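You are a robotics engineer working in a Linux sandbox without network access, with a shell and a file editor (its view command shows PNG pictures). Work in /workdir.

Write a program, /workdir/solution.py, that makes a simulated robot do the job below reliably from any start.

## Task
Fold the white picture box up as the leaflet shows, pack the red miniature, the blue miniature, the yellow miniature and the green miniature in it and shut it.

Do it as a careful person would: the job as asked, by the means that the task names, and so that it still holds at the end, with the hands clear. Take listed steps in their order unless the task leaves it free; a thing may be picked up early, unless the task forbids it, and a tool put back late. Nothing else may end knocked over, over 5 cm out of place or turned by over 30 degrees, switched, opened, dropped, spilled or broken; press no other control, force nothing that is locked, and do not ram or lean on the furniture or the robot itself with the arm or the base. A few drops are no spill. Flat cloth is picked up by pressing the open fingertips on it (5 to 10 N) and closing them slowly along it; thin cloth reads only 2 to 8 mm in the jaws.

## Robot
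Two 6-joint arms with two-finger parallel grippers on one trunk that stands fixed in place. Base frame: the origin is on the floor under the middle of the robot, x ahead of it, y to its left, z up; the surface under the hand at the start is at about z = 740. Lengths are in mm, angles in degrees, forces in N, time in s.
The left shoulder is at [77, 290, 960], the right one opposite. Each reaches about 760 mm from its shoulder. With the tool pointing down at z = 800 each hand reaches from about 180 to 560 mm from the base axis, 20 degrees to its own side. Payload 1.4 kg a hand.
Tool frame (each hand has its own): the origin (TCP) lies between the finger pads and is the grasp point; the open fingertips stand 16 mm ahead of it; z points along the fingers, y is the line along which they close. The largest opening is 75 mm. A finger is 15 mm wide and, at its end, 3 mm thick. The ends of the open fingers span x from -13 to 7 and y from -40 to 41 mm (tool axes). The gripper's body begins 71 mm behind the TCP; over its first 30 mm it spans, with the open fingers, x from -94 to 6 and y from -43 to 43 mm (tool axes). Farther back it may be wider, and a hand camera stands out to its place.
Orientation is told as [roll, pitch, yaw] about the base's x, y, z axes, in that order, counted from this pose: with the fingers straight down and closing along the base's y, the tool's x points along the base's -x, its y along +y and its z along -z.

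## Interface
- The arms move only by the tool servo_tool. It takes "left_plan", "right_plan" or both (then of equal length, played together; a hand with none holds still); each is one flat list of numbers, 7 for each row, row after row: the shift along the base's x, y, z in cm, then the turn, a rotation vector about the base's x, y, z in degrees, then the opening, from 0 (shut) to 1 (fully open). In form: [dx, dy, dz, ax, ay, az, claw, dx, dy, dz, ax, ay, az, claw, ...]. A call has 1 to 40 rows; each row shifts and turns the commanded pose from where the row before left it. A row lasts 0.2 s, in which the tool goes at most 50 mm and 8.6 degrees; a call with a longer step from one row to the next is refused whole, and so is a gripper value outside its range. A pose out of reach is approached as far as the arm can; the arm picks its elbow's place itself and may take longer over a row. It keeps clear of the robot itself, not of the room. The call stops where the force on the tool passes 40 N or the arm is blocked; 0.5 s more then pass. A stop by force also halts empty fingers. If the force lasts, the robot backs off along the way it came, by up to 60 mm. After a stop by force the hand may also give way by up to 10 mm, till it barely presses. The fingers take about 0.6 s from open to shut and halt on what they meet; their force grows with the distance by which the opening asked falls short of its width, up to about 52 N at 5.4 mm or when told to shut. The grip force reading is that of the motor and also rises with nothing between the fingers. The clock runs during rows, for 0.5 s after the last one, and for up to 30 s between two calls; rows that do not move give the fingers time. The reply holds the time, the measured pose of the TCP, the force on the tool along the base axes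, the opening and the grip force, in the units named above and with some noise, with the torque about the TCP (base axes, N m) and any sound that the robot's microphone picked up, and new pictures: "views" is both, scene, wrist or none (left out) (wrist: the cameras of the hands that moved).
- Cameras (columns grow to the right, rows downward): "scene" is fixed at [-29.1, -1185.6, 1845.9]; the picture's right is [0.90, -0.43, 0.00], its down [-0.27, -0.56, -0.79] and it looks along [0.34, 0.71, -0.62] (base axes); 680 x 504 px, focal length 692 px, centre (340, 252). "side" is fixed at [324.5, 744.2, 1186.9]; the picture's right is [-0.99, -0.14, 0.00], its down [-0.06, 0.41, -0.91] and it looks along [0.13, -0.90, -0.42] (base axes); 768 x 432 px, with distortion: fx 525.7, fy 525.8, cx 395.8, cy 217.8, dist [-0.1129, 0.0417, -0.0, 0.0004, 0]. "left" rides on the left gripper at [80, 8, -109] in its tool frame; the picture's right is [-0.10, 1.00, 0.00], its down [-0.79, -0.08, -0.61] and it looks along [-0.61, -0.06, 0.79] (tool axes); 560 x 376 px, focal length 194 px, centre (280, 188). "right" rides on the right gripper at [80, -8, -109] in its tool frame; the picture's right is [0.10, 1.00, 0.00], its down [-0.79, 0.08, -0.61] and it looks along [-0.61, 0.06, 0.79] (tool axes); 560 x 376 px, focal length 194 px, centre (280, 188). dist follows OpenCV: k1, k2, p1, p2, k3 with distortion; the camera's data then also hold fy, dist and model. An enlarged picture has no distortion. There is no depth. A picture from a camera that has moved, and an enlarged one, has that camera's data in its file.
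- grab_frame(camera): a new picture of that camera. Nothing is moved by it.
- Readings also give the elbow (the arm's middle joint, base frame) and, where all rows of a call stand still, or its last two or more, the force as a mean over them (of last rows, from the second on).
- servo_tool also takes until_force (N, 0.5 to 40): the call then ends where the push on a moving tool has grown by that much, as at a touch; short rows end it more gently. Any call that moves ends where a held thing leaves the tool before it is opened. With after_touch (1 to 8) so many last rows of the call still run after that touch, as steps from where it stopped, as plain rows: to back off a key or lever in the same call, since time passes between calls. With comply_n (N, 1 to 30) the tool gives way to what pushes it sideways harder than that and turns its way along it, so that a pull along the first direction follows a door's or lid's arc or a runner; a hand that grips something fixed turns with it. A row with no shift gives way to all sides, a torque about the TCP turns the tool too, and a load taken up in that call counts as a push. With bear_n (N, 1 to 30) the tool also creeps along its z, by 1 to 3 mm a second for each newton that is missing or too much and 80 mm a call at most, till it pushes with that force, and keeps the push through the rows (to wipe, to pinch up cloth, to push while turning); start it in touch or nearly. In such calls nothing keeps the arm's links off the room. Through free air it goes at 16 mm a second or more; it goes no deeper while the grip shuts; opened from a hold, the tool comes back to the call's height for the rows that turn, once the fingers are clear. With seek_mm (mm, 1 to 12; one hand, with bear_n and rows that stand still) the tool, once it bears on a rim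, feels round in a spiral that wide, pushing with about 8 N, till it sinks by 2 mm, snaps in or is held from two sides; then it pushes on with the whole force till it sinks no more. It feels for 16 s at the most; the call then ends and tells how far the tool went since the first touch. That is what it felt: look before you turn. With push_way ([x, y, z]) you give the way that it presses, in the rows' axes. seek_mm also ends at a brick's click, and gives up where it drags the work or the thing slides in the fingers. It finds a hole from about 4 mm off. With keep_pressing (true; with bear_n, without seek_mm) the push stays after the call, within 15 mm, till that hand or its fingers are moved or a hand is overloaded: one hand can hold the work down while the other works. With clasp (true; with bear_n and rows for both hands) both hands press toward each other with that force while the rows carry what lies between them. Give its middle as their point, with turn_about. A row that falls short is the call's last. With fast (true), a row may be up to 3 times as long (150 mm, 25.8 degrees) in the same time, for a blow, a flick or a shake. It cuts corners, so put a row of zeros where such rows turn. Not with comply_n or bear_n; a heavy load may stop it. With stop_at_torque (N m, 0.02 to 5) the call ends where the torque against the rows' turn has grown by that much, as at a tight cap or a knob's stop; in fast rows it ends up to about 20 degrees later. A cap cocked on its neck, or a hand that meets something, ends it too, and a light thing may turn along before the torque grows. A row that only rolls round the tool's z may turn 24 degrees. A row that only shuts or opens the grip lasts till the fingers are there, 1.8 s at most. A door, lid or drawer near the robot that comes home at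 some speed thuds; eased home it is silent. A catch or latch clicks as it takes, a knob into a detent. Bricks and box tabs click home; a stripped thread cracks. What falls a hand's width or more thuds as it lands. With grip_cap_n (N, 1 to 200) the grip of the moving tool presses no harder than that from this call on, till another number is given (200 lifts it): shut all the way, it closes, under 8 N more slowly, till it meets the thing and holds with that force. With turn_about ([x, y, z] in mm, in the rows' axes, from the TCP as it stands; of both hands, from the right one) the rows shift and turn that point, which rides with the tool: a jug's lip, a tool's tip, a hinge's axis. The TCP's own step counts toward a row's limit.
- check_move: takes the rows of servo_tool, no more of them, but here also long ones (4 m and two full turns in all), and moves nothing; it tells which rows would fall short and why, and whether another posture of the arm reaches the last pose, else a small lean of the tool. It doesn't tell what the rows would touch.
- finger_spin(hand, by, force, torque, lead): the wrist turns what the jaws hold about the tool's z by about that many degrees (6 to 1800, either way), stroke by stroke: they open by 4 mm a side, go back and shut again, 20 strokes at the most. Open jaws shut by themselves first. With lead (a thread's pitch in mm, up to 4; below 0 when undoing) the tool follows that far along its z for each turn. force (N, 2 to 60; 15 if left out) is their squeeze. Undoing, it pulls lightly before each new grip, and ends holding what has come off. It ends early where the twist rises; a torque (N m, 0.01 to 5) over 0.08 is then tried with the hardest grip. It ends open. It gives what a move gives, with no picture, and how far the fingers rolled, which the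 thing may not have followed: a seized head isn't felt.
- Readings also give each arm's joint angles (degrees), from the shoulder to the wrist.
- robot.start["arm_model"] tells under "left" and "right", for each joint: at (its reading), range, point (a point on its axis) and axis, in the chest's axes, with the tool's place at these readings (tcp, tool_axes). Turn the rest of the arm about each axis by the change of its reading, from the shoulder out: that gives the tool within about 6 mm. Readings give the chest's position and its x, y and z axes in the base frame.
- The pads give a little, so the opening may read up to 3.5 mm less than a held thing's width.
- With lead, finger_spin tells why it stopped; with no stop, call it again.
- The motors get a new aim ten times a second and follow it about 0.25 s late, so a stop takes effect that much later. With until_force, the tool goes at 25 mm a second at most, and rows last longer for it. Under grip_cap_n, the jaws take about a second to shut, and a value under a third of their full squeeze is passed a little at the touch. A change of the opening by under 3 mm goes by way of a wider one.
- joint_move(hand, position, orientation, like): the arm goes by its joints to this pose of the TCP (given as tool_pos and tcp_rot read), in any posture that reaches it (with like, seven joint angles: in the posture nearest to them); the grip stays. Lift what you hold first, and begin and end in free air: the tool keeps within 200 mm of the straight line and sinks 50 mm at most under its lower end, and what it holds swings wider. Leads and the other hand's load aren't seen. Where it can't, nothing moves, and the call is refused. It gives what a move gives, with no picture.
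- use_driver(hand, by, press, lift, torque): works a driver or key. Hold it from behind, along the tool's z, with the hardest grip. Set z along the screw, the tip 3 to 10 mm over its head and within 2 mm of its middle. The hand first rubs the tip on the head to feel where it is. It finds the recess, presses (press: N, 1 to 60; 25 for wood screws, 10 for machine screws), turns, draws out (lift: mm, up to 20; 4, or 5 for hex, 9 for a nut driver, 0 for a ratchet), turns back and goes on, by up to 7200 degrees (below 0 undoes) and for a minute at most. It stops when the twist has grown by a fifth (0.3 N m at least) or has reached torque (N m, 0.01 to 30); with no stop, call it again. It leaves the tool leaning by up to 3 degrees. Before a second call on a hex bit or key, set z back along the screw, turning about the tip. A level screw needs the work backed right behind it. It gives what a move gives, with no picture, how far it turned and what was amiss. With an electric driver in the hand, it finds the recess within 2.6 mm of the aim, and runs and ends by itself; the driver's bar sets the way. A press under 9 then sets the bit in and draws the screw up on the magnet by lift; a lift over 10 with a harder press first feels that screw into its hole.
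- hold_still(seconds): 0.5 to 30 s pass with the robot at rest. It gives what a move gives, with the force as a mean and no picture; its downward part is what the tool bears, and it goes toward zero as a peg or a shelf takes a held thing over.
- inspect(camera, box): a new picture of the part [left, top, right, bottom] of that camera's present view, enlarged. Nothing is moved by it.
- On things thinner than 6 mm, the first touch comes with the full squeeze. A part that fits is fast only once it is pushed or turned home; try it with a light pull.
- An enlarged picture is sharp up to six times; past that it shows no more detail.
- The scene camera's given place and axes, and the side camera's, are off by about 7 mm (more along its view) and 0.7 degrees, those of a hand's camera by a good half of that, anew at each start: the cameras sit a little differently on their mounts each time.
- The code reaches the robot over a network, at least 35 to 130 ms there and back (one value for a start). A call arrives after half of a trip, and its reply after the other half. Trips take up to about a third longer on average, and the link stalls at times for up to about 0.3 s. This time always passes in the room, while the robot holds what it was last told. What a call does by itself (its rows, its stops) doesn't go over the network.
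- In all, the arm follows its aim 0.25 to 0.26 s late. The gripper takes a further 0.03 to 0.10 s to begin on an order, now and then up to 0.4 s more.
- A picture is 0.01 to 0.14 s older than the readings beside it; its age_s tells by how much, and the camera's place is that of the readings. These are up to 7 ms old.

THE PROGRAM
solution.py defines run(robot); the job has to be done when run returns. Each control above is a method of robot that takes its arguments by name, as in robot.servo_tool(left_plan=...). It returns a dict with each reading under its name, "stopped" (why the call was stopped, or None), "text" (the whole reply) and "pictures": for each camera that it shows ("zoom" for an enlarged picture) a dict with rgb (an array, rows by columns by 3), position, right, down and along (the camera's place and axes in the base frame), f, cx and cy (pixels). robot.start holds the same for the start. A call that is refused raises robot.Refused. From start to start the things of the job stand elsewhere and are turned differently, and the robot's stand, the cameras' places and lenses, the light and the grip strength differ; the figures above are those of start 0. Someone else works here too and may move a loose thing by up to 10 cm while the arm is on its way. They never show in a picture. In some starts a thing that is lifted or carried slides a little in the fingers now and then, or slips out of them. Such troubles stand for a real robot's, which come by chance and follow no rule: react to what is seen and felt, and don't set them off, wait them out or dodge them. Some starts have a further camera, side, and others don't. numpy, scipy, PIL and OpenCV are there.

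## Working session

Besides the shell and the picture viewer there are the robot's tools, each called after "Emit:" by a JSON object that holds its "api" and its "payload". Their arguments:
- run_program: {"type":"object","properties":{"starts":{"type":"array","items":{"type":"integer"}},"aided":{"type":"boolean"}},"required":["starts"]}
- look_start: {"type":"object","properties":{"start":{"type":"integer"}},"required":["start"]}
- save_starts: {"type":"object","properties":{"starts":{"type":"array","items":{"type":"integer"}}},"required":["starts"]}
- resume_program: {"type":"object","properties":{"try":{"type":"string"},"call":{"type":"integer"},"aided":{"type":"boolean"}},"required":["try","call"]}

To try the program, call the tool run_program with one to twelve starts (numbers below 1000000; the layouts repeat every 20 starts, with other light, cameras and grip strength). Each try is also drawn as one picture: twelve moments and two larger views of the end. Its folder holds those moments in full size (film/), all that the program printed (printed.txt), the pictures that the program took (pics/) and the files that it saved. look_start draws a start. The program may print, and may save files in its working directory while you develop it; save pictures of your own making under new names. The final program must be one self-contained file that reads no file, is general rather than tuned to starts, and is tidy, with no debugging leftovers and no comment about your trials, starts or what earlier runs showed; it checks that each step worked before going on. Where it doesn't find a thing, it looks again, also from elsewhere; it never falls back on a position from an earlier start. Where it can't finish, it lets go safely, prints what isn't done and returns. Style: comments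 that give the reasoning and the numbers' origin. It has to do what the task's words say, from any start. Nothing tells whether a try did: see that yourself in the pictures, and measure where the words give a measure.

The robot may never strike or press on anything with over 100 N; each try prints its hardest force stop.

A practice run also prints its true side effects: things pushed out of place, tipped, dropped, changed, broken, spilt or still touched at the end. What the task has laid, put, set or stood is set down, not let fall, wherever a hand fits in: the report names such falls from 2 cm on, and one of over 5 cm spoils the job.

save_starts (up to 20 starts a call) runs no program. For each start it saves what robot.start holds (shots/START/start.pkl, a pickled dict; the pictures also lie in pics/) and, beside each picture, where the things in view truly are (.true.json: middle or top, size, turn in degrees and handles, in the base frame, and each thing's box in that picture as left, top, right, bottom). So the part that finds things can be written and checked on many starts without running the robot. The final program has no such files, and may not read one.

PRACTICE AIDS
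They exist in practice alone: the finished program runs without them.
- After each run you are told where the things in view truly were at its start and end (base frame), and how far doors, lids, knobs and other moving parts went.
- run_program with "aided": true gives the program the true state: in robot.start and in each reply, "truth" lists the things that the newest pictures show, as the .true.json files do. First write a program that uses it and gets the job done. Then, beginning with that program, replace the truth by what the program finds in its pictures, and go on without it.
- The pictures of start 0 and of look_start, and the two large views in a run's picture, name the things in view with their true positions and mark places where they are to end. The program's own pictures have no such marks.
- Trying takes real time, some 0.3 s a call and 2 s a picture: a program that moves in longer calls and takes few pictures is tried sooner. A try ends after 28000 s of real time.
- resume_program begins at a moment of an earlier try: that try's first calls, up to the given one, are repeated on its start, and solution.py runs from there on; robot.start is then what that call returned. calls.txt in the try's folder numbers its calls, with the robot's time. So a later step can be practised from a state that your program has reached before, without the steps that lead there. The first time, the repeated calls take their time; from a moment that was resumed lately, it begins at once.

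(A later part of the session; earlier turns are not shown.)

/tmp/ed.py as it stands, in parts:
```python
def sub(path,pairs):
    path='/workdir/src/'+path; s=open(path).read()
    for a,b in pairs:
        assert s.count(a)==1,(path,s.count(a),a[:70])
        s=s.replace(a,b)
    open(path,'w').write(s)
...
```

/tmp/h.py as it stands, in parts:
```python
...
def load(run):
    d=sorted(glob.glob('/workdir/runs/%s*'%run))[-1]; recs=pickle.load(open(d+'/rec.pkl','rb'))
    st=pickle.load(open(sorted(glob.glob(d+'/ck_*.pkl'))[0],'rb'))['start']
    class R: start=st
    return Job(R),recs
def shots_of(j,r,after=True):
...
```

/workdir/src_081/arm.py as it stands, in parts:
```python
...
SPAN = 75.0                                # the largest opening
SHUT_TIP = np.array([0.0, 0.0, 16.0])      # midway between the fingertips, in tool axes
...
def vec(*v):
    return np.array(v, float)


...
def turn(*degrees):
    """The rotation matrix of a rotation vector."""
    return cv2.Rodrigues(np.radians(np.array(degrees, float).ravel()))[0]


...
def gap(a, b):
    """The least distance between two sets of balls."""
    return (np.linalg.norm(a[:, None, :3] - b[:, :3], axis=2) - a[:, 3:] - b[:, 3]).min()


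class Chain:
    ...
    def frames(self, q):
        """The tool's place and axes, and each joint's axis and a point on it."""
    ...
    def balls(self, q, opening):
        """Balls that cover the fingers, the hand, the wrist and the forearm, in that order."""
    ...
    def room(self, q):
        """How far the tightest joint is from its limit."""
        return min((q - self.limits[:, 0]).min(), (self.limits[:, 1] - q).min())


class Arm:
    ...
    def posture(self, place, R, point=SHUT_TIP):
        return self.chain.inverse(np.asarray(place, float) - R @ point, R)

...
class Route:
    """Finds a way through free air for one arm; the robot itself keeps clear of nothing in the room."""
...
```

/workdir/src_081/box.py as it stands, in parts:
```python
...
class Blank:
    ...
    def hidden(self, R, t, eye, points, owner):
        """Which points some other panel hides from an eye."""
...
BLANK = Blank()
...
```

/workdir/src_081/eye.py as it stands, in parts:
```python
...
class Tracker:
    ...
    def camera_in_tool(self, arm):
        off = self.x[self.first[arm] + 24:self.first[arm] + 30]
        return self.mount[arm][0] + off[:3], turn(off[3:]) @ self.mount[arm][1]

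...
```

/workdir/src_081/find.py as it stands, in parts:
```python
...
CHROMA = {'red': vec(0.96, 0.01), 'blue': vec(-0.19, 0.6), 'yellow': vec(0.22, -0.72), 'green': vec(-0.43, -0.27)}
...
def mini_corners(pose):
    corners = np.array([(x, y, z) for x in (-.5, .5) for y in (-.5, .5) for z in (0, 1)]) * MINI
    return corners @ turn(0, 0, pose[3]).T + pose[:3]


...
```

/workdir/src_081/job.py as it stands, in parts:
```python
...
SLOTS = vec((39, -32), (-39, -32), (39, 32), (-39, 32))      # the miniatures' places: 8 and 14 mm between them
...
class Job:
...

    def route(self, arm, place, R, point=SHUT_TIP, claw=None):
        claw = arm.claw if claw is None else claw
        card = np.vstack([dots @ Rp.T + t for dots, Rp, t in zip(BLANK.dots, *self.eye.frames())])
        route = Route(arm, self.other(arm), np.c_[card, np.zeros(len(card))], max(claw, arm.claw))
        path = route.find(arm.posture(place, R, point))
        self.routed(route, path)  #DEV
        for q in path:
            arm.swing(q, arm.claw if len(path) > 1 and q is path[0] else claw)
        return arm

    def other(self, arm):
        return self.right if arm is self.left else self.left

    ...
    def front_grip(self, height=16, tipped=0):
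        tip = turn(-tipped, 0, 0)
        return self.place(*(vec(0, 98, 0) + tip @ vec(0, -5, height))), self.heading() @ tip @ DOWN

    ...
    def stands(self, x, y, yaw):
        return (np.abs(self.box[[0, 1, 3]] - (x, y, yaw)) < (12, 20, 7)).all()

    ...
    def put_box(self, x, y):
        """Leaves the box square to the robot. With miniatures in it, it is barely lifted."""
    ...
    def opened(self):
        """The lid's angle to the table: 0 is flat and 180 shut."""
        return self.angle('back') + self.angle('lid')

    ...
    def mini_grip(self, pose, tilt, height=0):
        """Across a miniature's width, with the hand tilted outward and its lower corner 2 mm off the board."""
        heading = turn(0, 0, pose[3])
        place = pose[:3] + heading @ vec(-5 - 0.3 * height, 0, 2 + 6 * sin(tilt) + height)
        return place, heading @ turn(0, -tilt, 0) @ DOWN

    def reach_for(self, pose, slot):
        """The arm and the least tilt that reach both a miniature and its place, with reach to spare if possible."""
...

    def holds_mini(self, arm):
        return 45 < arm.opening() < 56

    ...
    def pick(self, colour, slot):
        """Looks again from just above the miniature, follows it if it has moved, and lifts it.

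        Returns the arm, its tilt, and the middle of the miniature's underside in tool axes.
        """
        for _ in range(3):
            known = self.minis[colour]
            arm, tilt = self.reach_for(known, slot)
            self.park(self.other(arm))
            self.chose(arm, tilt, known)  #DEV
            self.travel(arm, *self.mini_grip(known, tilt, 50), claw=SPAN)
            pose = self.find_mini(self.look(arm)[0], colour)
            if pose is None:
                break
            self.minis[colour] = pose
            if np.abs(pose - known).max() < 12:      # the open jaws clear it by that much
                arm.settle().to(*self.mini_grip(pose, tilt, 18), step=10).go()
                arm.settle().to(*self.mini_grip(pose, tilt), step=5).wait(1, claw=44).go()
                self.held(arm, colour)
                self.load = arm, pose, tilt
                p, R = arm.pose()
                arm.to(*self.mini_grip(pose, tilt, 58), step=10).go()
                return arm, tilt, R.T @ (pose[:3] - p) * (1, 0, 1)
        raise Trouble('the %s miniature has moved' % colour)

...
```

View /tmp/a.png

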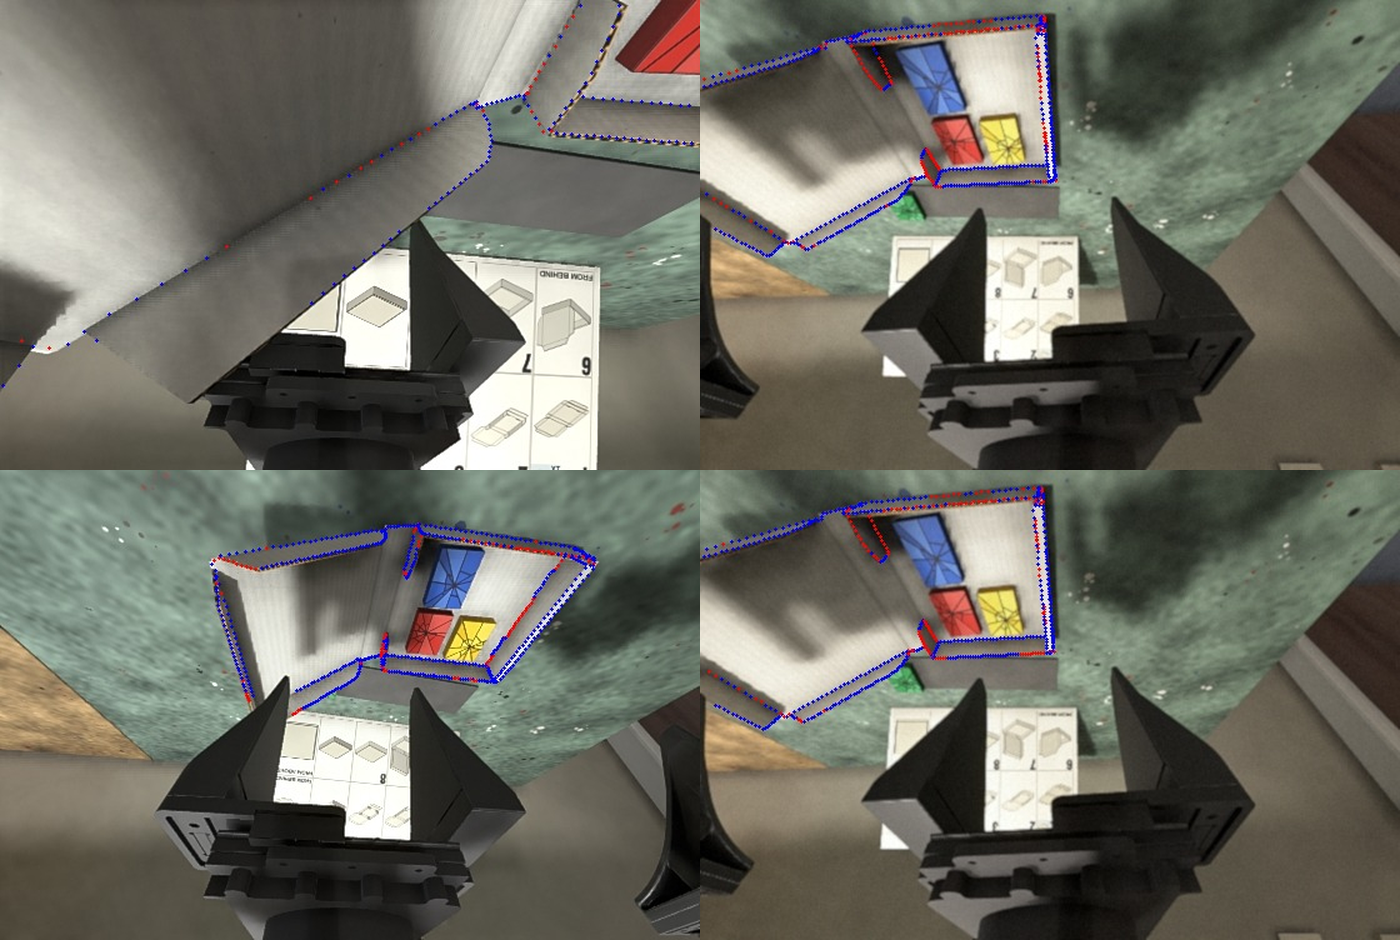

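```bash
cd /workdir && cat /tmp/h.py; cat /tmp/ed.py; sed -n '/^class View/,$p' src/box.py | head -90
```

```text
import pickle,sys,os,numpy as np,runpy
os.makedirs('/tmp/dry',exist_ok=True); os.chdir('/tmp/dry')
src=''.join(open('/workdir/src/%s.py'%n).read() for n in('arm','box','eye','find','job'))
exec(src)
np.set_printoptions(precision=1,suppress=True,linewidth=160)
class Rb:
    def __init__(s,n=4): s.start=pickle.load(open('/workdir/shots/%d/start.pkl'%n,'rb'))
def job(x=345,y=0,n=4):
    j=Job(Rb(n)); j.box[:]=x,y,740,0; return j
def cq(a): return a.chain.solve(*a.command,a.q)
def cloud(R,t,names=None):
    P=[];N=[]
    for i,n in enumerate(BLANK.names):
        if names and n not in names: continue
        o=BLANK.outline[i]; lo,hi=o.min(0),o.max(0)
        g=np.array([(x,y) for x in np.linspace(lo[0]+.1,hi[0]-.1,int((hi[0]-lo[0])/4)+2) for y in np.linspace(lo[1]+.1,hi[1]-.1,int((hi[1]-lo[1])/4)+2)])
        g=g[BLANK.covers(i,g)]; P.append(np.c_[g,np.full(len(g),1.4)]@R[i].T+t[i]); N+=[n]*len(g)
    return np.vstack(P),np.array(N)
def near(balls,P,N,skip=()):
    d=np.linalg.norm(balls[:,None,:3]-P,axis=2)-balls[:,3:]
    d[list(skip)]=999
    i,k=np.unravel_index(d.argmin(),d.shape); return '%.0f(b%d,%s)'%(d[i,k],i,N[k])
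def angs(**k): return np.array([k.get(n.replace('+','P').replace('-','M'),k.get(n.rstrip('+-'),0)) for n in BLANK.names],float)
import glob
def load(run):
    d=sorted(glob.glob('/workdir/runs/%s*'%run))[-1]; recs=pickle.load(open(d+'/rec.pkl','rb'))
    st=pickle.load(open(sorted(glob.glob(d+'/ck_*.pkl'))[0],'rb'))['start']
    class R: start=st
    return Job(R),recs
def shots_of(j,r,after=True):
    e=j.eye; e.x[:],e.P[:]=r['before'][:2]
    for a,q in zip((j.left,j.right),r['before'][2]): e.seen_at[a]=q
    if after: e.x[:]=r['x']
    out=[]
    for rgb,free,name,q,slip,f,c in r['shots']:
        a=getattr(j,name); a.slip=slip; v=View(dict(rgb=rgb,position=[0,0,0],right=[1,0,0],down=[0,1,0],along=[0,0,1],f=f,cx=c[0]+.5,cy=c[1]+.5)); v.free=free; e.aim(v,a,q); out.append((v,a,q))
    return out

def sub(path,pairs):
    path='/workdir/src/'+path; s=open(path).read()
    for a,b in pairs:
        assert s.count(a)==1,(path,s.count(a),a[:70])
        s=s.replace(a,b)
    open(path,'w').write(s)
def between(path,a,b,new):
    path='/workdir/src/'+path; s=open(path).read(); i=s.index(a); k=s.index(b,i) if b else len(s)
    open(path,'w').write(s[:i]+new+s[k:])
class View:
    """A picture with its camera. `free` marks the pixels that the robot itself doesn't cover."""

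    def __init__(self, picture, tint=(0, 0)):
        self.rgb, self.tint = picture['rgb'], tint
        self.eye = np.array(picture['position'], float)
        self.R = Rotation.from_matrix(np.c_[picture['right'], picture['down'], picture['along']]).as_matrix()
        self.f, self.centre = picture['f'], vec(picture['cx'] - 0.5, picture['cy'] - 0.5)
        self.smooth = cv2.GaussianBlur(self.rgb.astype(np.float32), (0, 0), 0.7)
        self.free = np.ones(self.rgb.shape[:2], np.uint8)

    def project(self, points):
        c = (np.asarray(points) - self.eye) @ self.R
        return c[..., :2] / np.maximum(c[..., 2:], 1e-3) * self.f + self.centre

    def chroma(self):
        """Log red and log blue over green, less the table's: neither brightness nor colour cast changes that."""
        level = np.log(self.smooth + 8)
        return level[..., ::2] - level[..., 1:2] - self.tint

    def sample(self, image, uv):
        uv = np.clip(uv, -10, 10000).astype(np.float32)
        return cv2.remap(image, uv[..., 0], uv[..., 1], cv2.INTER_LINEAR, borderMode=cv2.BORDER_REPLICATE)

    def shows(self, uv):
        h, w = self.free.shape
        ok = (uv > 2).all(1) & (uv[:, 0] < w - 3) & (uv[:, 1] < h - 3)
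        ok[ok] = self.free[uv[ok, 1].astype(int), uv[ok, 0].astype(int)] > 0
        return ok

    def edges(self, R, t, sigma, panels=None):
        """Searches across each visible line of the model for a step in colour within about sigma pixels.

        Returns the samples' numbers and places, the pixels that each moves across its line per mm, the pixels by
        which the step lies off, how clear it is (0 to 1), and a weight that is low for lines seen end on.
        """
        points, along, band, sharp = BLANK.rim(R, t, self.eye)
        uv = self.project(points)
        cut = np.arange(len(uv)) < BLANK.cut
        keep = np.flatnonzero(self.shows(uv) & sharp & (True if panels is None else panels[BLANK.owner]))
        keep = keep[~BLANK.hidden(R, t, self.eye, points[keep], np.where(cut, BLANK.owner, -1)[keep])]
        if not len(keep):
            return keep, np.zeros((0, 3)), np.zeros((0, 3)), np.zeros(0), np.zeros(0), np.zeros(0)
        points, uv = points[keep], uv[keep]
        run = self.project(points + along[keep]) - uv
        length = np.linalg.norm(run, axis=1)
        out = np.c_[-run[:, 1], run[:, 0]] / length[:, None]
        reach = int(2.5 * sigma + 3) * 2
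        steps = np.arange(-reach - 4, reach + 5) / 2
        line = self.sample(self.smooth, uv[:, None] + out[:, None] * steps[:, None])
        fall = line[:, 2:-6] - line[:, 6:-2]
        level = np.maximum(line[:, :-8], line[:, 8:]).mean(2) + 15
        # Any step counts in general. From the white face, red falls to the green table and blue to a brown cut edge.
        drop = np.sqrt((fall ** 2).mean(2))
        flat = cut[keep] & (points[:, 2] < TABLE + 9)
        wide = band[keep] * CARD * self.f / ((points - self.eye) ** 2).sum(1) > 0.8
        drop[flat] = fall[flat, :, 0]
        drop[wide] = fall[wide, :, 2]
        peak = (drop >= np.roll(drop, 1, 1)) & (drop > np.roll(drop, -1, 1))
        peak[:, [0, -1]] = False
        bend = np.minimum(np.roll(drop, 1, 1) + np.roll(drop, -1, 1) - 2 * drop, -1e-3)
        place = steps[4:-4] - np.clip((np.roll(drop, -1, 1) - np.roll(drop, 1, 1)) / (2 * bend), -.5, .5) / 2
        # A step of up to 5 % of the brightness is the picture's grain; one of 17 % counts in full.
        strength = np.clip((drop / level - 0.05) / 0.12, 0, 1) * peak
        weight = strength * np.exp(-0.5 * (place / sigma) ** 2)
        total = weight.sum(1)
        miss = (weight * place).sum(1) / (total + 1e-9)
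        c = (points - self.eye) @ self.R
        slope = np.c_[out, -(out * c[:, :2]).sum(1) / c[:, 2]] * (self.f / c[:, 2:]) @ self.R.T
        return keep, points, slope, miss, total / (total + 0.3), np.minimum(1, length * 2)
```

```bash
cd /workdir && sed -n '1,22p;805,872p' src/job.py; sed -n '/^class Chain/,/^class Rig/p' src/arm.py; sed -n '/^def gap/,/^class/p;/^class Route/,$p' src/arm.py
```

```text
# ---------------------------------------------------------------------------------------------------------------------
# The job
# ---------------------------------------------------------------------------------------------------------------------
# A crease takes about 0.25 N m. Its first 15 degrees spring back whole; held for some seconds it keeps about 0.6 of the
# angle it was bent to. So each fold is taken well past its place and held there. The light blank slides before a crease
# yields, so it is either held down or folded against the table. No push is over 28 N, which with the joints' friction
# stays under the robot's stop at 40 N.

CLEAR = 75.0                               # a height above all of the box but its lid
FRONT = ('front', 'top', 'inner')
EDGE = vec(6, 0, 16)                       # the fingertips' straight edge, on the camera's side (tool axes)
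ROLL_X = -40                               # where the front wall is worked: at the near tab, toward the holding hand
SIDE = 39.0                                # from a side's hinge to its edge
SLOTS = vec((39, -32), (-39, -32), (39, 32), (-39, 32))      # the miniatures' places: 8 and 14 mm between them
TRIES = 6                                  # for each step


class Pinch:
    """One hand's work on a side that lies flat or slants: one fingertip stands on the hinge, the other outside.

        self.eye.expect(1, front=90, top=90, inner=90)

    # ----- From here on the stiff front wall is the left hand's handle

    def front_grip(self, height=16, tipped=0):
        tip = turn(-tipped, 0, 0)
        return self.place(*(vec(0, 98, 0) + tip @ vec(0, -5, height))), self.heading() @ tip @ DOWN

    def holds_front(self):
        return self.left.claw == 6.5 and 6.8 < self.left.opening() < 13

    def take_front(self):
        self.park(self.right)
        self.eye.expect(1, front=90, top=90, inner=90)
        self.travel(self.left, *self.front_grip(60), claw=36)
        self.sight(self.left)
        self.left.settle().to(*self.front_grip(), step=8).wait(1, claw=6.5).to(push=-UP * 14).go()
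        if not self.holds_front():
            raise Trouble('the front wall is not in the fingers')

    def stands(self, x, y, yaw):
        return (np.abs(self.box[[0, 1, 3]] - (x, y, yaw)) < (12, 20, 7)).all()

    def hold_at(self, x, y, yaw, lifted=8):
        """Sets the box where the right hand can do its next fold, and keeps it pressed to the table there."""
        if not self.holds_front():
            self.take_front()
        if self.stands(x, y, yaw):
            return
        self.left.to(*self.front_grip(16 + lifted, -1), step=8)
        self.box[[0, 1, 3]] = x, y, yaw
        self.left.to(*self.front_grip(16 + lifted, -1), step=8).to(*self.front_grip(), step=4).to(push=-UP * 14).go()
        self.eye.loosen(6, 3)
        self.look(self.left, self.right)
        if not self.holds_front():
            raise Trouble('the front wall has slipped from the fingers')

    def put_box(self, x, y):
        """Leaves the box square to the robot. With miniatures in it, it is barely lifted."""
        if not self.stands(x, y, 0):
            self.hold_at(x, y, 0, 2 if self.packed else 8)
        if self.holds_front():
            self.left.to(step=3).wait(1, claw=36)
            self.rise(self.left)
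            self.rig.go()

    # ----- Leaflet 6: the back wall and the lid up

    def opened(self):
        """The lid's angle to the table: 0 is flat and 180 shut."""
        return self.angle('back') + self.angle('lid')

    def lid_stands(self):
        return self.opened() > 47 and self.angle('back') > 25

    def lid_pose(self, bent, y, tilt):
        """The shut fingertips on the lid's outer face; the back wall stops at the heels, then the lid's hinge bends."""
        back = min(bent, 90)
        return self.on('lid', (0, y, -2), back=back, lid=bent - back), self.heading() @ turn(tilt, 0, 0) @ DOWN

    def look_at_lid(self):
        self.doubt_lid()
        self.travel(self.right, vec(380, -380, TABLE + 190), turn(25, -15, 0) @ DOWN)
        self.look(self.right, self.left)

    def raise_lid(self):
        """Creases both hinges, so that the lid rests at some 60 degrees: there its wings and flap are in reach."""
        arm, start = self.right, self.opened()
class Chain:
    """The kinematics of one arm, from the robot's own arm model."""

    def __init__(self, model, chest):
        self.at = np.array(model['at'])[JOINTS]
        self.points = np.array(model['point'])[JOINTS] + chest
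        axes = np.array(model['axis'])[JOINTS]
        self.axes = axes / np.linalg.norm(axes, axis=1)[:, None]
        self.limits = np.array(model['range'])[JOINTS]
        self.tcp = np.array(model['tcp']) + chest
        self.tool = Rotation.from_matrix(np.array(model['tool_axes']).T).as_matrix()
        self.wrist = self.tool.T @ (self.points[4] - self.tcp)

    def frames(self, q):
        """The tool's place and axes, and each joint's axis and a point on it."""
        R, t = np.eye(3), np.zeros(3)
        axes, points = np.empty((6, 3)), np.empty((6, 3))
        for i in range(6):
            axes[i], points[i] = R @ self.axes[i], R @ self.points[i] + t
            R = R @ turn(self.axes[i] * (q[i] - self.at[i]))
            t = points[i] - R @ self.points[i]
        return R @ self.tcp + t, R @ self.tool, axes, points

    def pose(self, q):
        return self.frames(q)[:2]

    def solve(self, p, R, q):
        """The posture near q that reaches a pose, by damped least squares. A turn counts at a hand's length."""
        q = np.array(q, float)
        for _ in range(40):
            now, Rnow, axes, points = self.frames(q)
            miss = np.r_[p - now, np.radians(turn_of(R @ Rnow.T)) * 200]
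            if np.abs(miss).max() < 0.02:
                return q
            J = np.vstack([np.cross(axes, now - points).T, axes.T * 200])
            step = np.degrees(np.linalg.solve(J.T @ J + 25 * np.eye(6), J.T @ miss))
            q += step * min(1.0, 25 / np.abs(step).max())
        raise Unreachable('no posture reaches %s' % np.round(p))

    def inverse(self, p, R):
        """The elbow-up posture for a pose: the search begins with the shoulder turned toward the wrist."""
        wrist = p + R @ self.wrist
        away = wrist - self.points[0]
        home = self.tcp + self.tool @ self.wrist - self.points[0]
        bearing = np.degrees(np.arctan2(away[1], away[0]) - np.arctan2(home[1], home[0]))
        q = vec(self.at[0] + bearing * np.sign(self.axes[0][2]), 30, 70, 60, 90, 0)
        _, R0, axes, _ = self.frames(q)
        q[5] = np.clip(turn_of(R @ R0.T) @ axes[5], -118, 118)
        q = self.solve(p, R, q)
        q[5] = (q[5] + 180) % 360 - 180
        if self.room(q) < 2:
            raise Unreachable('a joint would pass its limit at %s' % np.round(p))
        return q

    def balls(self, q, opening):
        """Balls that cover the fingers, the hand, the wrist and the forearm, in that order."""
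        p, R, _, joints = self.frames(q)
        hand = [(x, side * (opening / 2 + y), z, r) for side in (1, -1) for x, y, z, r in FINGER_BALLS] + HAND_BALLS
        hand = np.array(hand, float)
        hand[:, :3] = hand[:, :3] @ R.T + p
        arm = [[*joints[4], 47], [*joints[3], 55]]
        arm += [[*(joints[3] + (joints[2] - joints[3]) * s), 38] for s in np.linspace(0.2, 1, 6)]
        return np.vstack([hand, arm])

    def room(self, q):
        """How far the tightest joint is from its limit."""
        return min((q - self.limits[:, 0]).min(), (self.limits[:, 1] - q).min())


class Arm:
    """Queues rows that put the true fingertips where they are wanted, pushing with a wanted force.

    The joints are springs, so an order is the wanted posture, less the reading's error that the cameras have found,
    plus sag, friction and the deflection that yields the push. Nothing moves before go().
    """

    def __init__(self, rig, name):
        self.rig, self.name, self.own = rig, name, 1 if name == 'left' else -1
        self.chain = Chain(rig.reply['arm_model'][name], np.array(rig.reply['chest position']))
        self.claw = min(SPAN, rig.reply[name + '_opening'])
        self.error = lambda q: np.zeros(6)      # true less read joint angles; the tracker supplies it
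        self.slip = np.zeros(6)                 # the way in which each joint has last moved, -1 to 1
        self.resync()

    def resync(self):
        """Starts afresh from the reading, as the robot's own command does after a stop."""
        self.command = self.reading()
        self.q = self.joints()                  # the joint readings to be expected after the queued rows
        self.push = np.zeros(3)
        self.rows = []

    def reading(self):
        r = self.rig.reply
        R = Rotation.from_euler('xyz', r[self.name + '_tcp_rot'], degrees=True).as_matrix() @ DOWN
        return np.array(r[self.name + '_tool_pos']), R

    def joints(self):
        """The joint readings, refined by the tool's pose, which is read more finely."""
        return self.chain.solve(*self.reading(), np.array(self.rig.reply[self.name + '_joint angles'])[JOINTS])

    def opening(self):
        return self.rig.reply[self.name + '_opening']

    def grip(self):
        return self.rig.reply[self.name + '_grasp_force']

    def force(self):
        return np.array(self.rig.reply[self.name + '_force'])

    def true(self, q):
        return q + self.error(q) - BACKLASH * self.slip

    def pose(self):
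        """Where the tool truly is."""
        return self.chain.pose(self.true(self.joints()))

    def goal(self):
        """Where the tool is meant to be after the queued rows."""
        return self.chain.pose(self.true(self.q))

    def at(self, point=SHUT_TIP):
        p, R = self.pose()
        return p + R @ point

    def posture(self, place, R, point=SHUT_TIP):
        return self.chain.inverse(np.asarray(place, float) - R @ point, R)

    def last(self):
        return self.rows[-1][:2] if self.rows else self.command

    def add(self, p, R, point, push, claw):
        """Queues one small step to the true pose p, R, with a point of the tool pushing."""
        before = self.true(self.q)
        wanted = self.chain.solve(p, R, before)
        self.slip = np.clip(self.slip + (wanted - before) / 0.12, -1, 1)
        q = self.q + wanted - before
        q += wanted - self.true(q)
        _, _, axes, points = self.chain.frames(q)
        torque = np.cross(axes, p + R @ point - points) @ push / 1000
        aim = q + SAG + FRICTION * self.slip + np.degrees(torque / STIFFNESS)
        if min(self.chain.room(q), self.chain.room(aim) + 2) < -2:
            raise Unreachable('a joint of the %s arm would pass its limit' % self.name)
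        aim = np.clip(aim, self.chain.limits[:, 0] + 0.5, self.chain.limits[:, 1] - 0.5)
        ends = self.last(), self.chain.pose(aim)
        n = int(stride(*ends)) + 1
        self.rows += [(*between(*ends, s, s), claw) for s in np.arange(1, n + 1) / n]
        self.q, self.push, self.claw = q, push, claw
        self.rig.planned(self, q, aim)  #DEV

    def to(self, place=None, R=None, point=SHUT_TIP, push=(0, 0, 0), claw=None, step=30.0, gradually=False):
        """Moves a point of the tool straight to a place, by `step` mm or degrees and 4 N a row at the most.

        What is left out stays as it is, except for the push, which is then taken off.
        """
        p0, R0 = self.goal()
        start = p0 + R0 @ point
        place = start if place is None else np.asarray(place, float)
        R = R0 if R is None else R
        swing = turn_of(R @ R0.T)
        push0, push = self.push, np.asarray(push, float)
        claw0, claw = self.claw, self.claw if claw is None else claw
        n = int(max(np.linalg.norm(place - start) / step, np.linalg.norm(swing) / min(7.0, step),
                    np.linalg.norm(push - push0) / 4)) + 1
        for s in np.arange(1, n + 1) / n:
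            Rs = turn(swing * s) @ R0
            self.add(start + (place - start) * s - Rs @ point, Rs, point, push0 + (push - push0) * s,
                     claw0 + (claw - claw0) * s if gradually else claw)
        return self

    def swing(self, q1, claw):
        """Moves to a posture along a straight line in the joint angles, which can't run into a joint's limit."""
        q0 = self.true(self.q)
        reach = np.linalg.norm(self.chain.pose(q1)[0] - self.goal()[0])
        n = int(max(np.abs(q1 - q0).max() / 5.0, reach / 35)) + 1
        for s in np.arange(1, n + 1) / n:
            self.add(*self.chain.pose(q0 + (q1 - q0) * s), SHUT_TIP, np.zeros(3), claw)
        return self

    def wait(self, rows, claw=None):
        self.claw = self.claw if claw is None else claw
        self.rows += [(*self.last(), self.claw)] * rows
        return self

    def go(self):
        return self.rig.go()

    def settle(self):
        """In free air: makes the next rows take up whatever the arm still stands off its goal."""
        p, R = self.chain.pose(self.joints())
        wanted, Rwanted = self.chain.pose(self.q)
        self.command = self.command[0] + p - wanted, self.command[1] @ Rwanted.T @ R
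        return self

    def lack(self, point):
        """In touch: the further push that would bring a point of the tool to its goal, if the load gives 1 mm/N."""
        p, R, axes, points = self.chain.frames(self.joints())
        wanted, Rwanted = self.chain.pose(self.q)
        J = np.cross(axes, p + R @ point - points).T
        give = J / STIFFNESS @ J.T / 1000 + np.eye(3)
        return np.linalg.solve(give, wanted + Rwanted @ point - p - R @ point)

    def insist(self, times):
        """Leans on, by 4 N at the most, where a light load holds the fingertips back."""
        for _ in range(times):
            self.to(push=np.clip(self.push + 0.8 * self.lack(SHUT_TIP), -4, 4)).wait(2).go()

    def plan(self):
        """The poses of the next call, from the present command on, and its rows as servo_tool takes them."""
        poses, numbers = [self.command], []
        for p, R, claw in self.rows[:40]:
            share = 1 / max(1, stride(poses[-1], (p, R)))
            poses.append(between(poses[-1], (p, R), share, share))
            (p0, R0), (p1, R1) = poses[-2:]
            numbers += [*(p1 - p0) / 10, *turn_of(R1 @ R0.T), np.clip(claw / SPAN, 0, 1)]
        return poses, [float(number) for number in numbers]

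    def played(self, poses, text):
        """Drops the rows that have run. If the last fell short, the rest keeps 8 mm farther from what barred it."""
        short = re.search(self.name + r' hand out of reach(.*?)short by ([\d.]+) mm and ([\d.]+) degrees', text)
        self.command, self.rows = poses[-1], self.rows[len(poses) - 1:]
        if short:
            (p0, R0), (p1, R1) = poses[-2:]
            sizes = np.linalg.norm(p1 - p0), np.linalg.norm(turn_of(R1 @ R0.T))
            misses = float(short[2]), float(short[3])
            shares = [1 - miss / max(size, miss, 1e-6) for miss, size in zip(misses, sizes)]
            self.command = between(*poses[-2:], *shares)
            away = 8 * vec('body' in short[1], self.own * ('other arm' in short[1]), 0)
            self.rows = [(p + away, R, claw) for p, R, claw in self.rows]


class Rig:
def gap(a, b):
    """The least distance between two sets of balls."""
    return (np.linalg.norm(a[:, None, :3] - b[:, :3], axis=2) - a[:, 3:] - b[:, 3]).min()


class Chain:
class Route:
    """Finds a way through free air for one arm; the robot itself keeps clear of nothing in the room."""

    def __init__(self, arm, other, things, opening):
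        self.arm, self.things, self.opening = arm, things, opening
        self.other = other.chain.balls(other.true(other.q), other.claw)

    def clearance(self, q):
        balls = self.arm.chain.balls(q, self.opening)
        x, bottom = balls[:, 0], balls[:, 2] - balls[:, 3]
        return vec(gap(balls[:HAND], self.things), gap(balls, self.other), bottom.min() - TABLE,
                   (x - balls[:, 3] + np.maximum(0, bottom - 880) * 2)[:HAND].min(), -(x + balls[:, 3]).max())

    def slack(self, path, ends, enough):
        """By how much a path breaks the margins at worst. Near its ends it may be as tight as they are themselves."""
        worst = 0.0
        for a, b in zip(path, path[1:]):
            n = int(np.linalg.norm((b - a) * SWEEP) / 18) + 1
            for q in np.linspace(a, b, n + 1)[1:]:
                needs = [clear - 4 + 0.1 * np.linalg.norm((q - end) * SWEEP) for end, clear in ends]
                worst = min(worst, (self.clearance(q) - np.min([MARGINS, *needs], 0)).min())
                if worst < enough:
                    return worst
        return worst

    def find(self, goal):
        """The postures of the shortest clear path, else of the clearest: direct, backed off at its ends, or bent."""
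        chain, start = self.arm.chain, self.arm.true(self.arm.q)
        ends = [(q, self.clearance(q)) for q in (start, goal)]
        chance = np.random.default_rng(0)

        def stray(q, size):
            return np.clip(q + chance.normal(size=6) * size / SWEEP, chain.limits[:, 0] + 6, chain.limits[:, 1] - 6)

        def backed(q, by):
            p, R = chain.pose(q)
            try:
                return stray(chain.solve(p - R[:, 2] * by / 2 + (0, 0, by / 2), R, q), 0)
            except Unreachable:
                return q
        paths = [[start, goal]]
        for by in (25, 50, 90):
            first, last = backed(start, by), backed(goal, by)
            paths += [[start, first, goal], [start, last, goal], [start, first, last, goal]]
            paths += [[start, first, stray((first + last) / 2, size), last, goal] for size in np.linspace(30, 140, 60)]
        paths.sort(key=lambda path: np.linalg.norm(np.diff(path, axis=0) * SWEEP, axis=1).sum())
        best, most = None, -np.inf
        for path in paths:
            slack = self.slack(path, ends, most)
            if slack > most:
                best, most = path, slack
            if most >= 0:
                break
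        self.most = most  #DEV
        return best[1:]
```

```bash
cd /workdir && sed -n 1,75p src/arm.py | grep -n -A3 -E "BALLS|MARGINS|SPAN =|HAND =" | head -40; grep -n -A22 "def hidden" src/box.py; grep -n -B1 -A12 "def aim\|def take" src/eye.py; grep -h "PICK" runs/08[01]_start*/log.txt | sed 's/.*PICK/PICK/' | awk '{print $2,$3,$4,$5}' | tr '\n' ';'
```

```text
23:SPAN = 75.0                                # the largest opening
24-SHUT_TIP = np.array([0.0, 0.0, 16.0])      # midway between the fingertips, in tool axes
25-JOINTS = [0, 1, 3, 4, 5, 6]                # the third of the seven joint readings is fixed
26-
--
35:FINGER_BALLS = [(0, 2, 10, 6), (-8, 4, -10, 12), (-13, 10, -42, 19), (-50, 8, -50, 19), (-13, 10, -78, 20),
36-                (-75, 10, -78, 20)]
37:HAND_BALLS = [(-45, 0, -85, 34), (-45, 0, -115, 34), (0, 0, -125, 12), (25, 0, -125, 12), (50, 0, -125, 12),
38-              (85, 0, -118, 22)]
39:HAND = 2 * len(FINGER_BALLS) + len(HAND_BALLS) + 2              # so many balls reach up to and include the wrist
40-
41-
42-class Trouble(Exception):
136:    def hidden(self, R, t, eye, points, owner):
137-        """Which points some other panel hides from an eye."""
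138-        out = np.zeros(len(points), bool)
139-        for i in range(len(self.names)):
140-            a, b = R[i].T @ (eye - t[i]), (points - t[i]) @ R[i]
141-            s = (CARD / 2 - a[2]) / (b[:, 2] - a[2] + 1e-9)
142-            some = (s > 0) & (s < 1) & (owner != i) & ~out
143-            out[some] = self.covers(i, a[:2] + (b[some, :2] - a[:2]) * s[some, None])
144-        return out
145-
146-
147-BLANK = Blank()
148-PANEL = {name: i for i, name in enumerate(BLANK.names)}
149-
150-
151-class View:
152-    """A picture with its camera. `free` marks the pixels that the robot itself doesn't cover."""
153-
154-    def __init__(self, picture, tint=(0, 0)):
155-        self.rgb, self.tint = picture['rgb'], tint
156-        self.eye = np.array(picture['position'], float)
157-        self.R = Rotation.from_matrix(np.c_[picture['right'], picture['down'], picture['along']]).as_matrix()
158-        self.f, self.centre = picture['f'], vec(picture['cx'] - 0.5, picture['cy'] - 0.5)
107-
108:    def aim(self, view, arm, q):
109-        """Puts a view's camera where it truly is, and returns how its shift and turn depend on the state."""
110-        p, R, axes, points = arm.chain.frames(arm.true(q))
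111-        eye, Rc = self.camera_in_tool(arm)
112-        view.eye, view.R = p + R @ eye, R @ Rc
113-        moves = np.zeros((6, len(self.x)))
114-        k = self.first[arm]
115-        moves[:, k:k + 24] = np.vstack([np.radians(np.cross(axes, view.eye - points).T), axes.T]) @ self.basis(arm, q)
116-        moves[:3, k + 24:k + 27] = moves[3:, k + 27:k + 30] = R
117-        return moves
118-
119-    def cover(self, view, arm):
120-        """Masks the own fingers and the other arm."""
--
133-
134:    def take(self, arm, view):
135-        """Makes a shot of a new picture; the arm's local error fades as far as it has moved since its last."""
136-        q = arm.joints()
137-        local = np.arange(18, 24) + self.first[arm]
138-        keep = 0.9 * self.kinship(arm, q)
139-        self.x[local] *= keep
140-        self.P[local, :] *= keep
141-        self.P[:, local] *= keep
142-        self.P[local, local] += (1 - keep ** 2) * LOCAL ** 2
143-        self.seen_at[arm] = q
144-        self.aim(view, arm, q)
145-        self.cover(view, arm)
146-        return view, arm, q
right 30 (634 -112);right 39 (639 -28);left 36 (639 54);left 30 (640 135);left 9 (543 139);left 15 (548 57);right 21 (550 -25);right 12 (551 -106);left 12 (570 152);left 9 (570 235);left 9 (567 318);left 9 (565 398);right 21 (585 -85);right 30 (581 -3);left 21 (575 80);left 12 (571 160);right 18 (579 -98);right 33 (589 -16);left 27 (598 66);left 21 (605 147);left 15 (536 34);right 15 (531 -46);right 6 (524 -129);right 6 (527 -210);left 6 (561 238);left 12 (565 157);left 18 (565 75);right 27 (567 -13);left 6 (535 143);left 15 (539 61);right 18 (540 -20);right 9 (539 -102);left 6 (530 150);left 12 (527 65);right 15 (525 -16);right 6 (517 -101);left 9 (561 186);left 15 (566 105);left 24 (568 22);left 21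 (568 52);right 21 (568 -58);left 21 (586 103);left 27 (579 21);right 21 (570 -60);right 12 (561 -142);left 15 (554 67);right 24 (553 -13);right 12 (547 -97);right 6 (542 -179);left 12 (556 123);left 18 (545 43);right 15 (534 -38);right 6 (521 -120);left 6 (559 209);left 15 (571 128);left 27 (580 44);right 27 (588 -36);left 36 (631 55);right 39 (624 -25);right 27 (617 -108);right 18 (604 -195);right 18 (607 -197);right 18 (607 -197);right 18 (609 -197);right 18 (606 -197);right 18 (607 -198);left 21 (589 113);left 24 (578 32);right 24 (575 -49);right 15 (567 -131);right 6 (553 -219);right 9 (547 -136);right 15 (540 -53);left 18 (533 28);left 9 (548 157);left 12 (545 75);right 21 (538 -6);right 9 (530 -89);right 30 (633 -112);right 39 (640 -29);left 36 (637 53);left 30 (639 136);left 15 (534 34);right 12 (529 -45);right 6 (523 -128);right 6 (519 -210);left 6 (531 146);left 12 (528 63);right 15 (525 -19);right 6 (507 -107);right 9 (559 -178);right 12 (548 -96);right 18 (537 -14);left 12 (527 65);
```

```bash
cd /workdir && cat > /tmp/t1.py <<'E'
exec(open('/tmp/h.py').read())
import time
j,recs=load('081_start116')
r=[r for r in recs if r['n']==410][0]
shots_of(j,r)
print(j.box, dict(zip(BLANK.names,np.round(j.eye.angles))))
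pose=vec(609,-193,746,-6)
def info(j,pose,slot):
    try: arm,tilt=j.reach_for(pose,slot)
    except Trouble: return '   ---   '
    out=[]
    place,R=j.mini_grip(pose,tilt,50)
    eye=place-R@SHUT_TIP+R@j.eye.camera_in_tool(arm)[0]
    pts=np.array([(x,y,16) for x in np.linspace(-35,35,5) for y in np.linspace(-25,25,4)])@turn(0,0,pose[3]).T+pose[:3]
    vis=1-BLANK.hidden(*j.eye.frames(),eye,pts,-1).mean()
    card = np.vstack([dots @ Rp.T + t for dots, Rp, t in zip(BLANK.dots, *j.eye.frames())]); card=np.c_[card,np.zeros(len(card))]
    g=gap(arm.chain.balls(arm.posture(*j.mini_grip(pose,tilt)),75),card)
    try: room=min(j.left.chain.room(j.left.posture(*j.front_grip(h))) for h in (16,60))
    except Unreachable: room=-9
    return '%s%2d v%3.0f g%3.0f r%2.0f'%(arm.name[0],tilt,vis*100,g,room)
t=time.time()
for y in (40,0,-40,-80,-120):
    row=[]
    for x in (360,380,400,425,450):
        j.box[[0,1,3]]=x,y,0
        row.append(info(j,pose,SLOTS[3]))
    print(y,' | '.join(row))
print(time.time()-t)
E
python3 /tmp/t1.py
```

```text
Traceback (most recent call last):
  File "/tmp/t1.py", line 4, in <module>
    r=[r for r in recs if r['n']==410][0]
      ~~~~~~~~~~~~~~~~~~~~~~~~~~~~~~~~^^^
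IndexError: list index out of range
```

```bash
cd /workdir && sed -i "s/load('081_start116')/load('081_start116')/; s/r=\[r for r in recs if r\['n'\]==410\]\[0\]/r=[r for r in recs if len(r['shots'])==1 and r['shots'][0][2]=='right'][-6]/" /tmp/t1.py && python3 /tmp/t1.py
```

```text
[448.6  -2.7 740.1  -0.5] {'base': np.float64(0.0), 'front': np.float64(89.0), 'top': np.float64(89.0), 'inner': np.float64(90.0), 'back': np.float64(30.0), 'lid': np.float64(14.0), 'flap': np.float64(65.0), 'side+': np.float64(88.0), 'ear+': np.float64(90.0), 'heel+': np.float64(87.0), 'wing+': np.float64(88.0), 'side-': np.float64(88.0), 'ear-': np.float64(90.0), 'heel-': np.float64(90.0), 'wing-': np.float64(88.0)}
40 r18 v100 g 13 r42 | r18 v100 g -7 r39 | r18 v  0 g-17 r37 | r18 v  0 g-14 r33 | r18 v  0 g-15 r28
0 r18 v100 g 12 r39 | r18 v100 g -7 r37 | r18 v100 g-13 r34 | r18 v 15 g -1 r30 | r18 v  0 g  3 r25
-40 r18 v100 g 22 r36 | r18 v100 g  9 r33 | r18 v100 g  7 r30 | r18 v100 g 20 r25 | r18 v 70 g 25 r20
-80 r18 v100 g 43 r32 | r18 v100 g 35 r29 | r18 v100 g 34 r25 | r18 v100 g 42 r19 | r18 v100 g 25 r10
-120 r18 v100 g 55 r26 | r18 v100 g 49 r23 | r18 v100 g 49 r18 | r18 v100 g 57 r 8 | r18 v100 g 38 r-9
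1.5014667510986328
```

```bash
cd /workdir && cat > /tmp/t2.py <<'E'
exec(open('/tmp/h.py').read())
exec(open('/tmp/t1.py').read().split('def info')[1].split('t=time')[0].join(['def info','']))
for d in sorted(glob.glob('/workdir/runs/08[01]_start*')):
    try:
        j,recs=load(os.path.basename(d))
        c=pickle.load(open(d+'/ck_pack.pkl','rb'))
    except Exception as e: continue
    rs=[r for r in recs if r['n']>c['n'] and len(r['shots'])==1]
    r=rs[2] if len(rs)>2 else rs[0]; shots_of(j,r)
    print(os.path.basename(d)[-3:],'%4.0f %4.0f lid%3.0f'%(*j.box[:2],j.opened()),' | '.join('%4.0f '%c['job']['minis'][k][1]+info(j,c['job']['minis'][k],s)[:-4] for k,s in zip(CHROMA,SLOTS)))
E
python3 /tmp/t2.py
```

```text
Traceback (most recent call last):
  File "/tmp/t2.py", line 9, in <module>
    r=rs[2] if len(rs)>2 else rs[0]; shots_of(j,r)
                              ~~^^^
IndexError: list index out of range
```

```bash
cd /workdir && cat > /tmp/t2.py <<'E'
exec(open('/tmp/h.py').read())
exec(open('/tmp/t1.py').read().split('def info')[1].split('t=time')[0].join(['def info','']))
for d in sorted(glob.glob('/workdir/runs/08[01]_start*')):
    try:
        j,recs=load(os.path.basename(d))
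        c=pickle.load(open(d+'/ck_pack.pkl','rb'))
    except Exception as e: continue
    k=[i for i,r in enumerate(recs) if any(t['centre'][2]>775 for n,t in r['things'].items() if 'miniature' in n)]
    if not k: continue
    shots_of(j,recs[k[0]])
    print(os.path.basename(d)[-3:],'%4.0f %4.0f lid%3.0f'%(*j.box[:2],j.opened()),' | '.join('%4.0f '%c['job']['minis'][k][1]+info(j,c['job']['minis'][k],s)[:-4] for k,s in zip(CHROMA,SLOTS)))
E
python3 /tmp/t2.py
```

```text
100  464   16 lid 42 -110 r30 v 95 g 26 |  -29 r39 v100 g 37 |   54 l36 v100 g 36 |  135 l27 v100 g 42
101  382   -2 lid 45  136 l 9 v100 g 58 |   53 l15 v100 g 50 |  -29 r18 v100 g 49 | -110 r12 v100 g 45
102  399  121 lid 44  157 l12 v100 g 59 |  239 l 9 v100 g 66 |  322 l 9 v100 g 81 |  404 l 9 v100 g136
103  406   16 lid 45  -91 r21 v100 g 35 |  -11 r30 v100 g 46 |   72 l21 v100 g 49 |  154 l12 v100 g 56
104  420    5 lid 45 -102 r18 v100 g 26 |  -20 r30 v100 g 33 |   60 l27 v100 g 36 |  140 l21 v100 g 58
105  363  -82 lid 44   31 l18 v100 g 51 |  -49 r12 v100 g 53 | -132 r 6 v100 g 51 | -214 r 6 v100 g 35
106  397   96 lid 44  232 l 9 v100 g 63 |  150 l12 v100 g 56 |   68 l18 v100 g 53 |  -15 r27 v100 g 22
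108  374    6 lid 45  142 l 6 v100 g 63 |   59 l15 v100 g 53 |  -22 r18 v100 g 52 | -105 r 9 v100 g 49
109  366    7 lid 45  143 l 6 v100 g 63 |   61 l12 v100 g 48 |  -21 r15 v100 g 45 | -103 r 6 v100 g 37
111  399   40 lid 44  178 l 9 v100 g 60 |   97 l15 v100 g 53 |   14 l27 v100 g 43 |  -69 r21 v100 g 33
112  402  -33 lid 44  104 l21 v100 g 57 |   21 l27 v100 g 32 |  -59 r21 v100 g 44 | -141 r12 v100 g 31
113  381  -71 lid 43   64 l18 v100 g 58 |  -15 r24 v100 g 39 | -100 r12 v100 g 50 | -181 r 6 v100 g 44
114  369  -20 lid 44  118 l12 v100 g 74 |   36 l18 v100 g 49 |  -44 r15 v100 g 46 | -125 r 6 v100 g 34
115  408   73 lid 44  208 l 9 v100 g 55 |  128 l15 v100 g 49 |   45 l27 v100 g 43 |  -37 r27 v100 g 36
116  449   -2 lid 44   55 l33 v100 g 28 |  -26 r39 v100 g 32 | -108 r27 v100 g 19 | -190 r21 v  0 g  6
117  408  -20 lid 46  112 l21 v100 g 56 |   30 l27 v100 g 32 |  -52 r24 v100 g 40 | -133 r15 v100 g 25
118  368  -79 lid 44 -223 r 6 v100 g 11 | -140 r 9 v100 g 65 |  -58 r15 v100 g 51 |   22 l18 v100 g 47
119  373   17 lid 46  154 l 9 v100 g 67 |   73 l15 v100 g 54 |   -9 r21 v100 g 43 |  -90 r 9 v100 g 35
140  466   14 lid 44 -109 r30 v 95 g 25 |  -27 r39 v100 g 35 |   54 l36 v100 g 34 |  136 l30 v100 g 33
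145  363  -79 lid 45   31 l18 v100 g 50 |  -49 r12 v100 g 52 | -132 r 6 v100 g 51 | -214 r 6 v100 g 37
149  365    3 lid 46  143 l 6 v100 g 61 |   61 l12 v100 g 50 |  -21 r15 v100 g 45 | -103 r 6 v100 g 39
150  371  -71 lid 44 -179 r 9 v100 g 30 |  -97 r12 v100 g 59 |  -15 r18 v100 g 44 |   65 l12 v100 g 48
```

```bash
cd /workdir && cat > /tmp/e.py <<'E'
exec(open('/tmp/ed.py').read())
sub('job.py',[("""    def route(self, arm, place, R, point=SHUT_TIP, claw=None):
        claw = arm.claw if claw is None else claw
        card = np.vstack([dots @ Rp.T + t for dots, Rp, t in zip(BLANK.dots, *self.eye.frames())])
        route = Route(arm, self.other(arm), np.c_[card, np.zeros(len(card))], max(claw, arm.claw))
""","""    def card(self):
        \"\"\"Points all over the box, as balls of no size.\"\"\"
        points = np.vstack([dots @ R.T + t for dots, R, t in zip(BLANK.dots, *self.eye.frames())])
        return np.c_[points, np.zeros(len(points))]

    def route(self, arm, place, R, point=SHUT_TIP, claw=None):
        claw = arm.claw if claw is None else claw
        route = Route(arm, self.other(arm), self.card(), max(claw, arm.claw))
"""),
("""    def holds_mini(self, arm):
""","""    def leeway(self, pose, slot):
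        \"\"\"The room between the box and the hand at a miniature; none if it is out of reach or the lid hides it.\"\"\"
        try:
            arm, tilt = self.reach_for(pose, slot)
            if self.left.chain.room(self.left.posture(*self.front_grip(60))) < 12:
                return 0
        except Trouble:
            return 0
        place, R = self.mini_grip(pose, tilt, 50)
        camera = place + R @ (self.eye.camera_in_tool(arm)[0] - SHUT_TIP)
        if BLANK.hidden(*self.eye.frames(), camera, mini_corners(pose), -1).mean() > 0.4:
            return 0
        return gap(arm.chain.balls(arm.posture(*self.mini_grip(pose, tilt)), SPAN), self.card())

    def make_way(self, pose, slot):
        \"\"\"If the hand has no room at a miniature, the box goes to the nearest place that leaves it plenty.\"\"\"
        if self.leeway(pose, slot) > 8:
            return
        here = self.box.copy()
        spots = [vec(x, y) for x in range(360, max(int(here[0]), 360) + 6, 15) for y in range(-100, 141, 20)
                 if not self.stands(x, y, 0)]
        for spot in sorted(spots, key=lambda spot: np.linalg.norm(spot - here[:2])):
            self.box[[0, 1, 3]] = *spot, 0
            room = self.leeway(pose, slot)
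            self.box[:] = here
            if room > 25:
                self.put_box(*spot)
                return

    def holds_mini(self, arm):
"""),
("""            known = self.minis[colour]
""","""            known = self.minis[colour]
            self.make_way(known, slot)
""")])
E
python3 /tmp/e.py && ./mk 116 081 t410 pack shut && cat /tmp/dry/log.txt | tail
```

```text
resume try 081_start116 call 410
dry ok
  PICK right 21 (613 -193)
     o47.0 g0 e (-9 -7 -9) F (-4 -0 2)
    back=31 lid=13 flap=66 wing+=89 wing-=87 o3.0 g15 e (3 1 -4) F (-4 -0 2)
    back=31 lid=13 flap=66 o3.0 g15 e (-14 -21 -33) F (-4 -0 2)
    back=31 lid=13 flap=66 wing+=89 wing-=87 o3.0 g15 e (-25 -41 -50) F (-4 -0 2)
== pack #410 13:15:19 t=843
  PICK right 21 (613 -193)
     o47.0 g0 e (-9 -7 -9) F (-4 -0 2)
== shut #428 13:15:20 t=843
    back=31 lid=13 flap=66 wing+=89 wing-=87 o3.0 g15 e (3 1 -4) F (-4 -0 2)
    back=31 lid=13 flap=66 o3.0 g15 e (-14 -21 -33) F (-4 -0 2)
    back=31 lid=13 flap=66 wing+=89 wing-=87 o3.0 g15 e (-25 -41 -50) F (-4 -0 2)
== end #448 13:15:20
```

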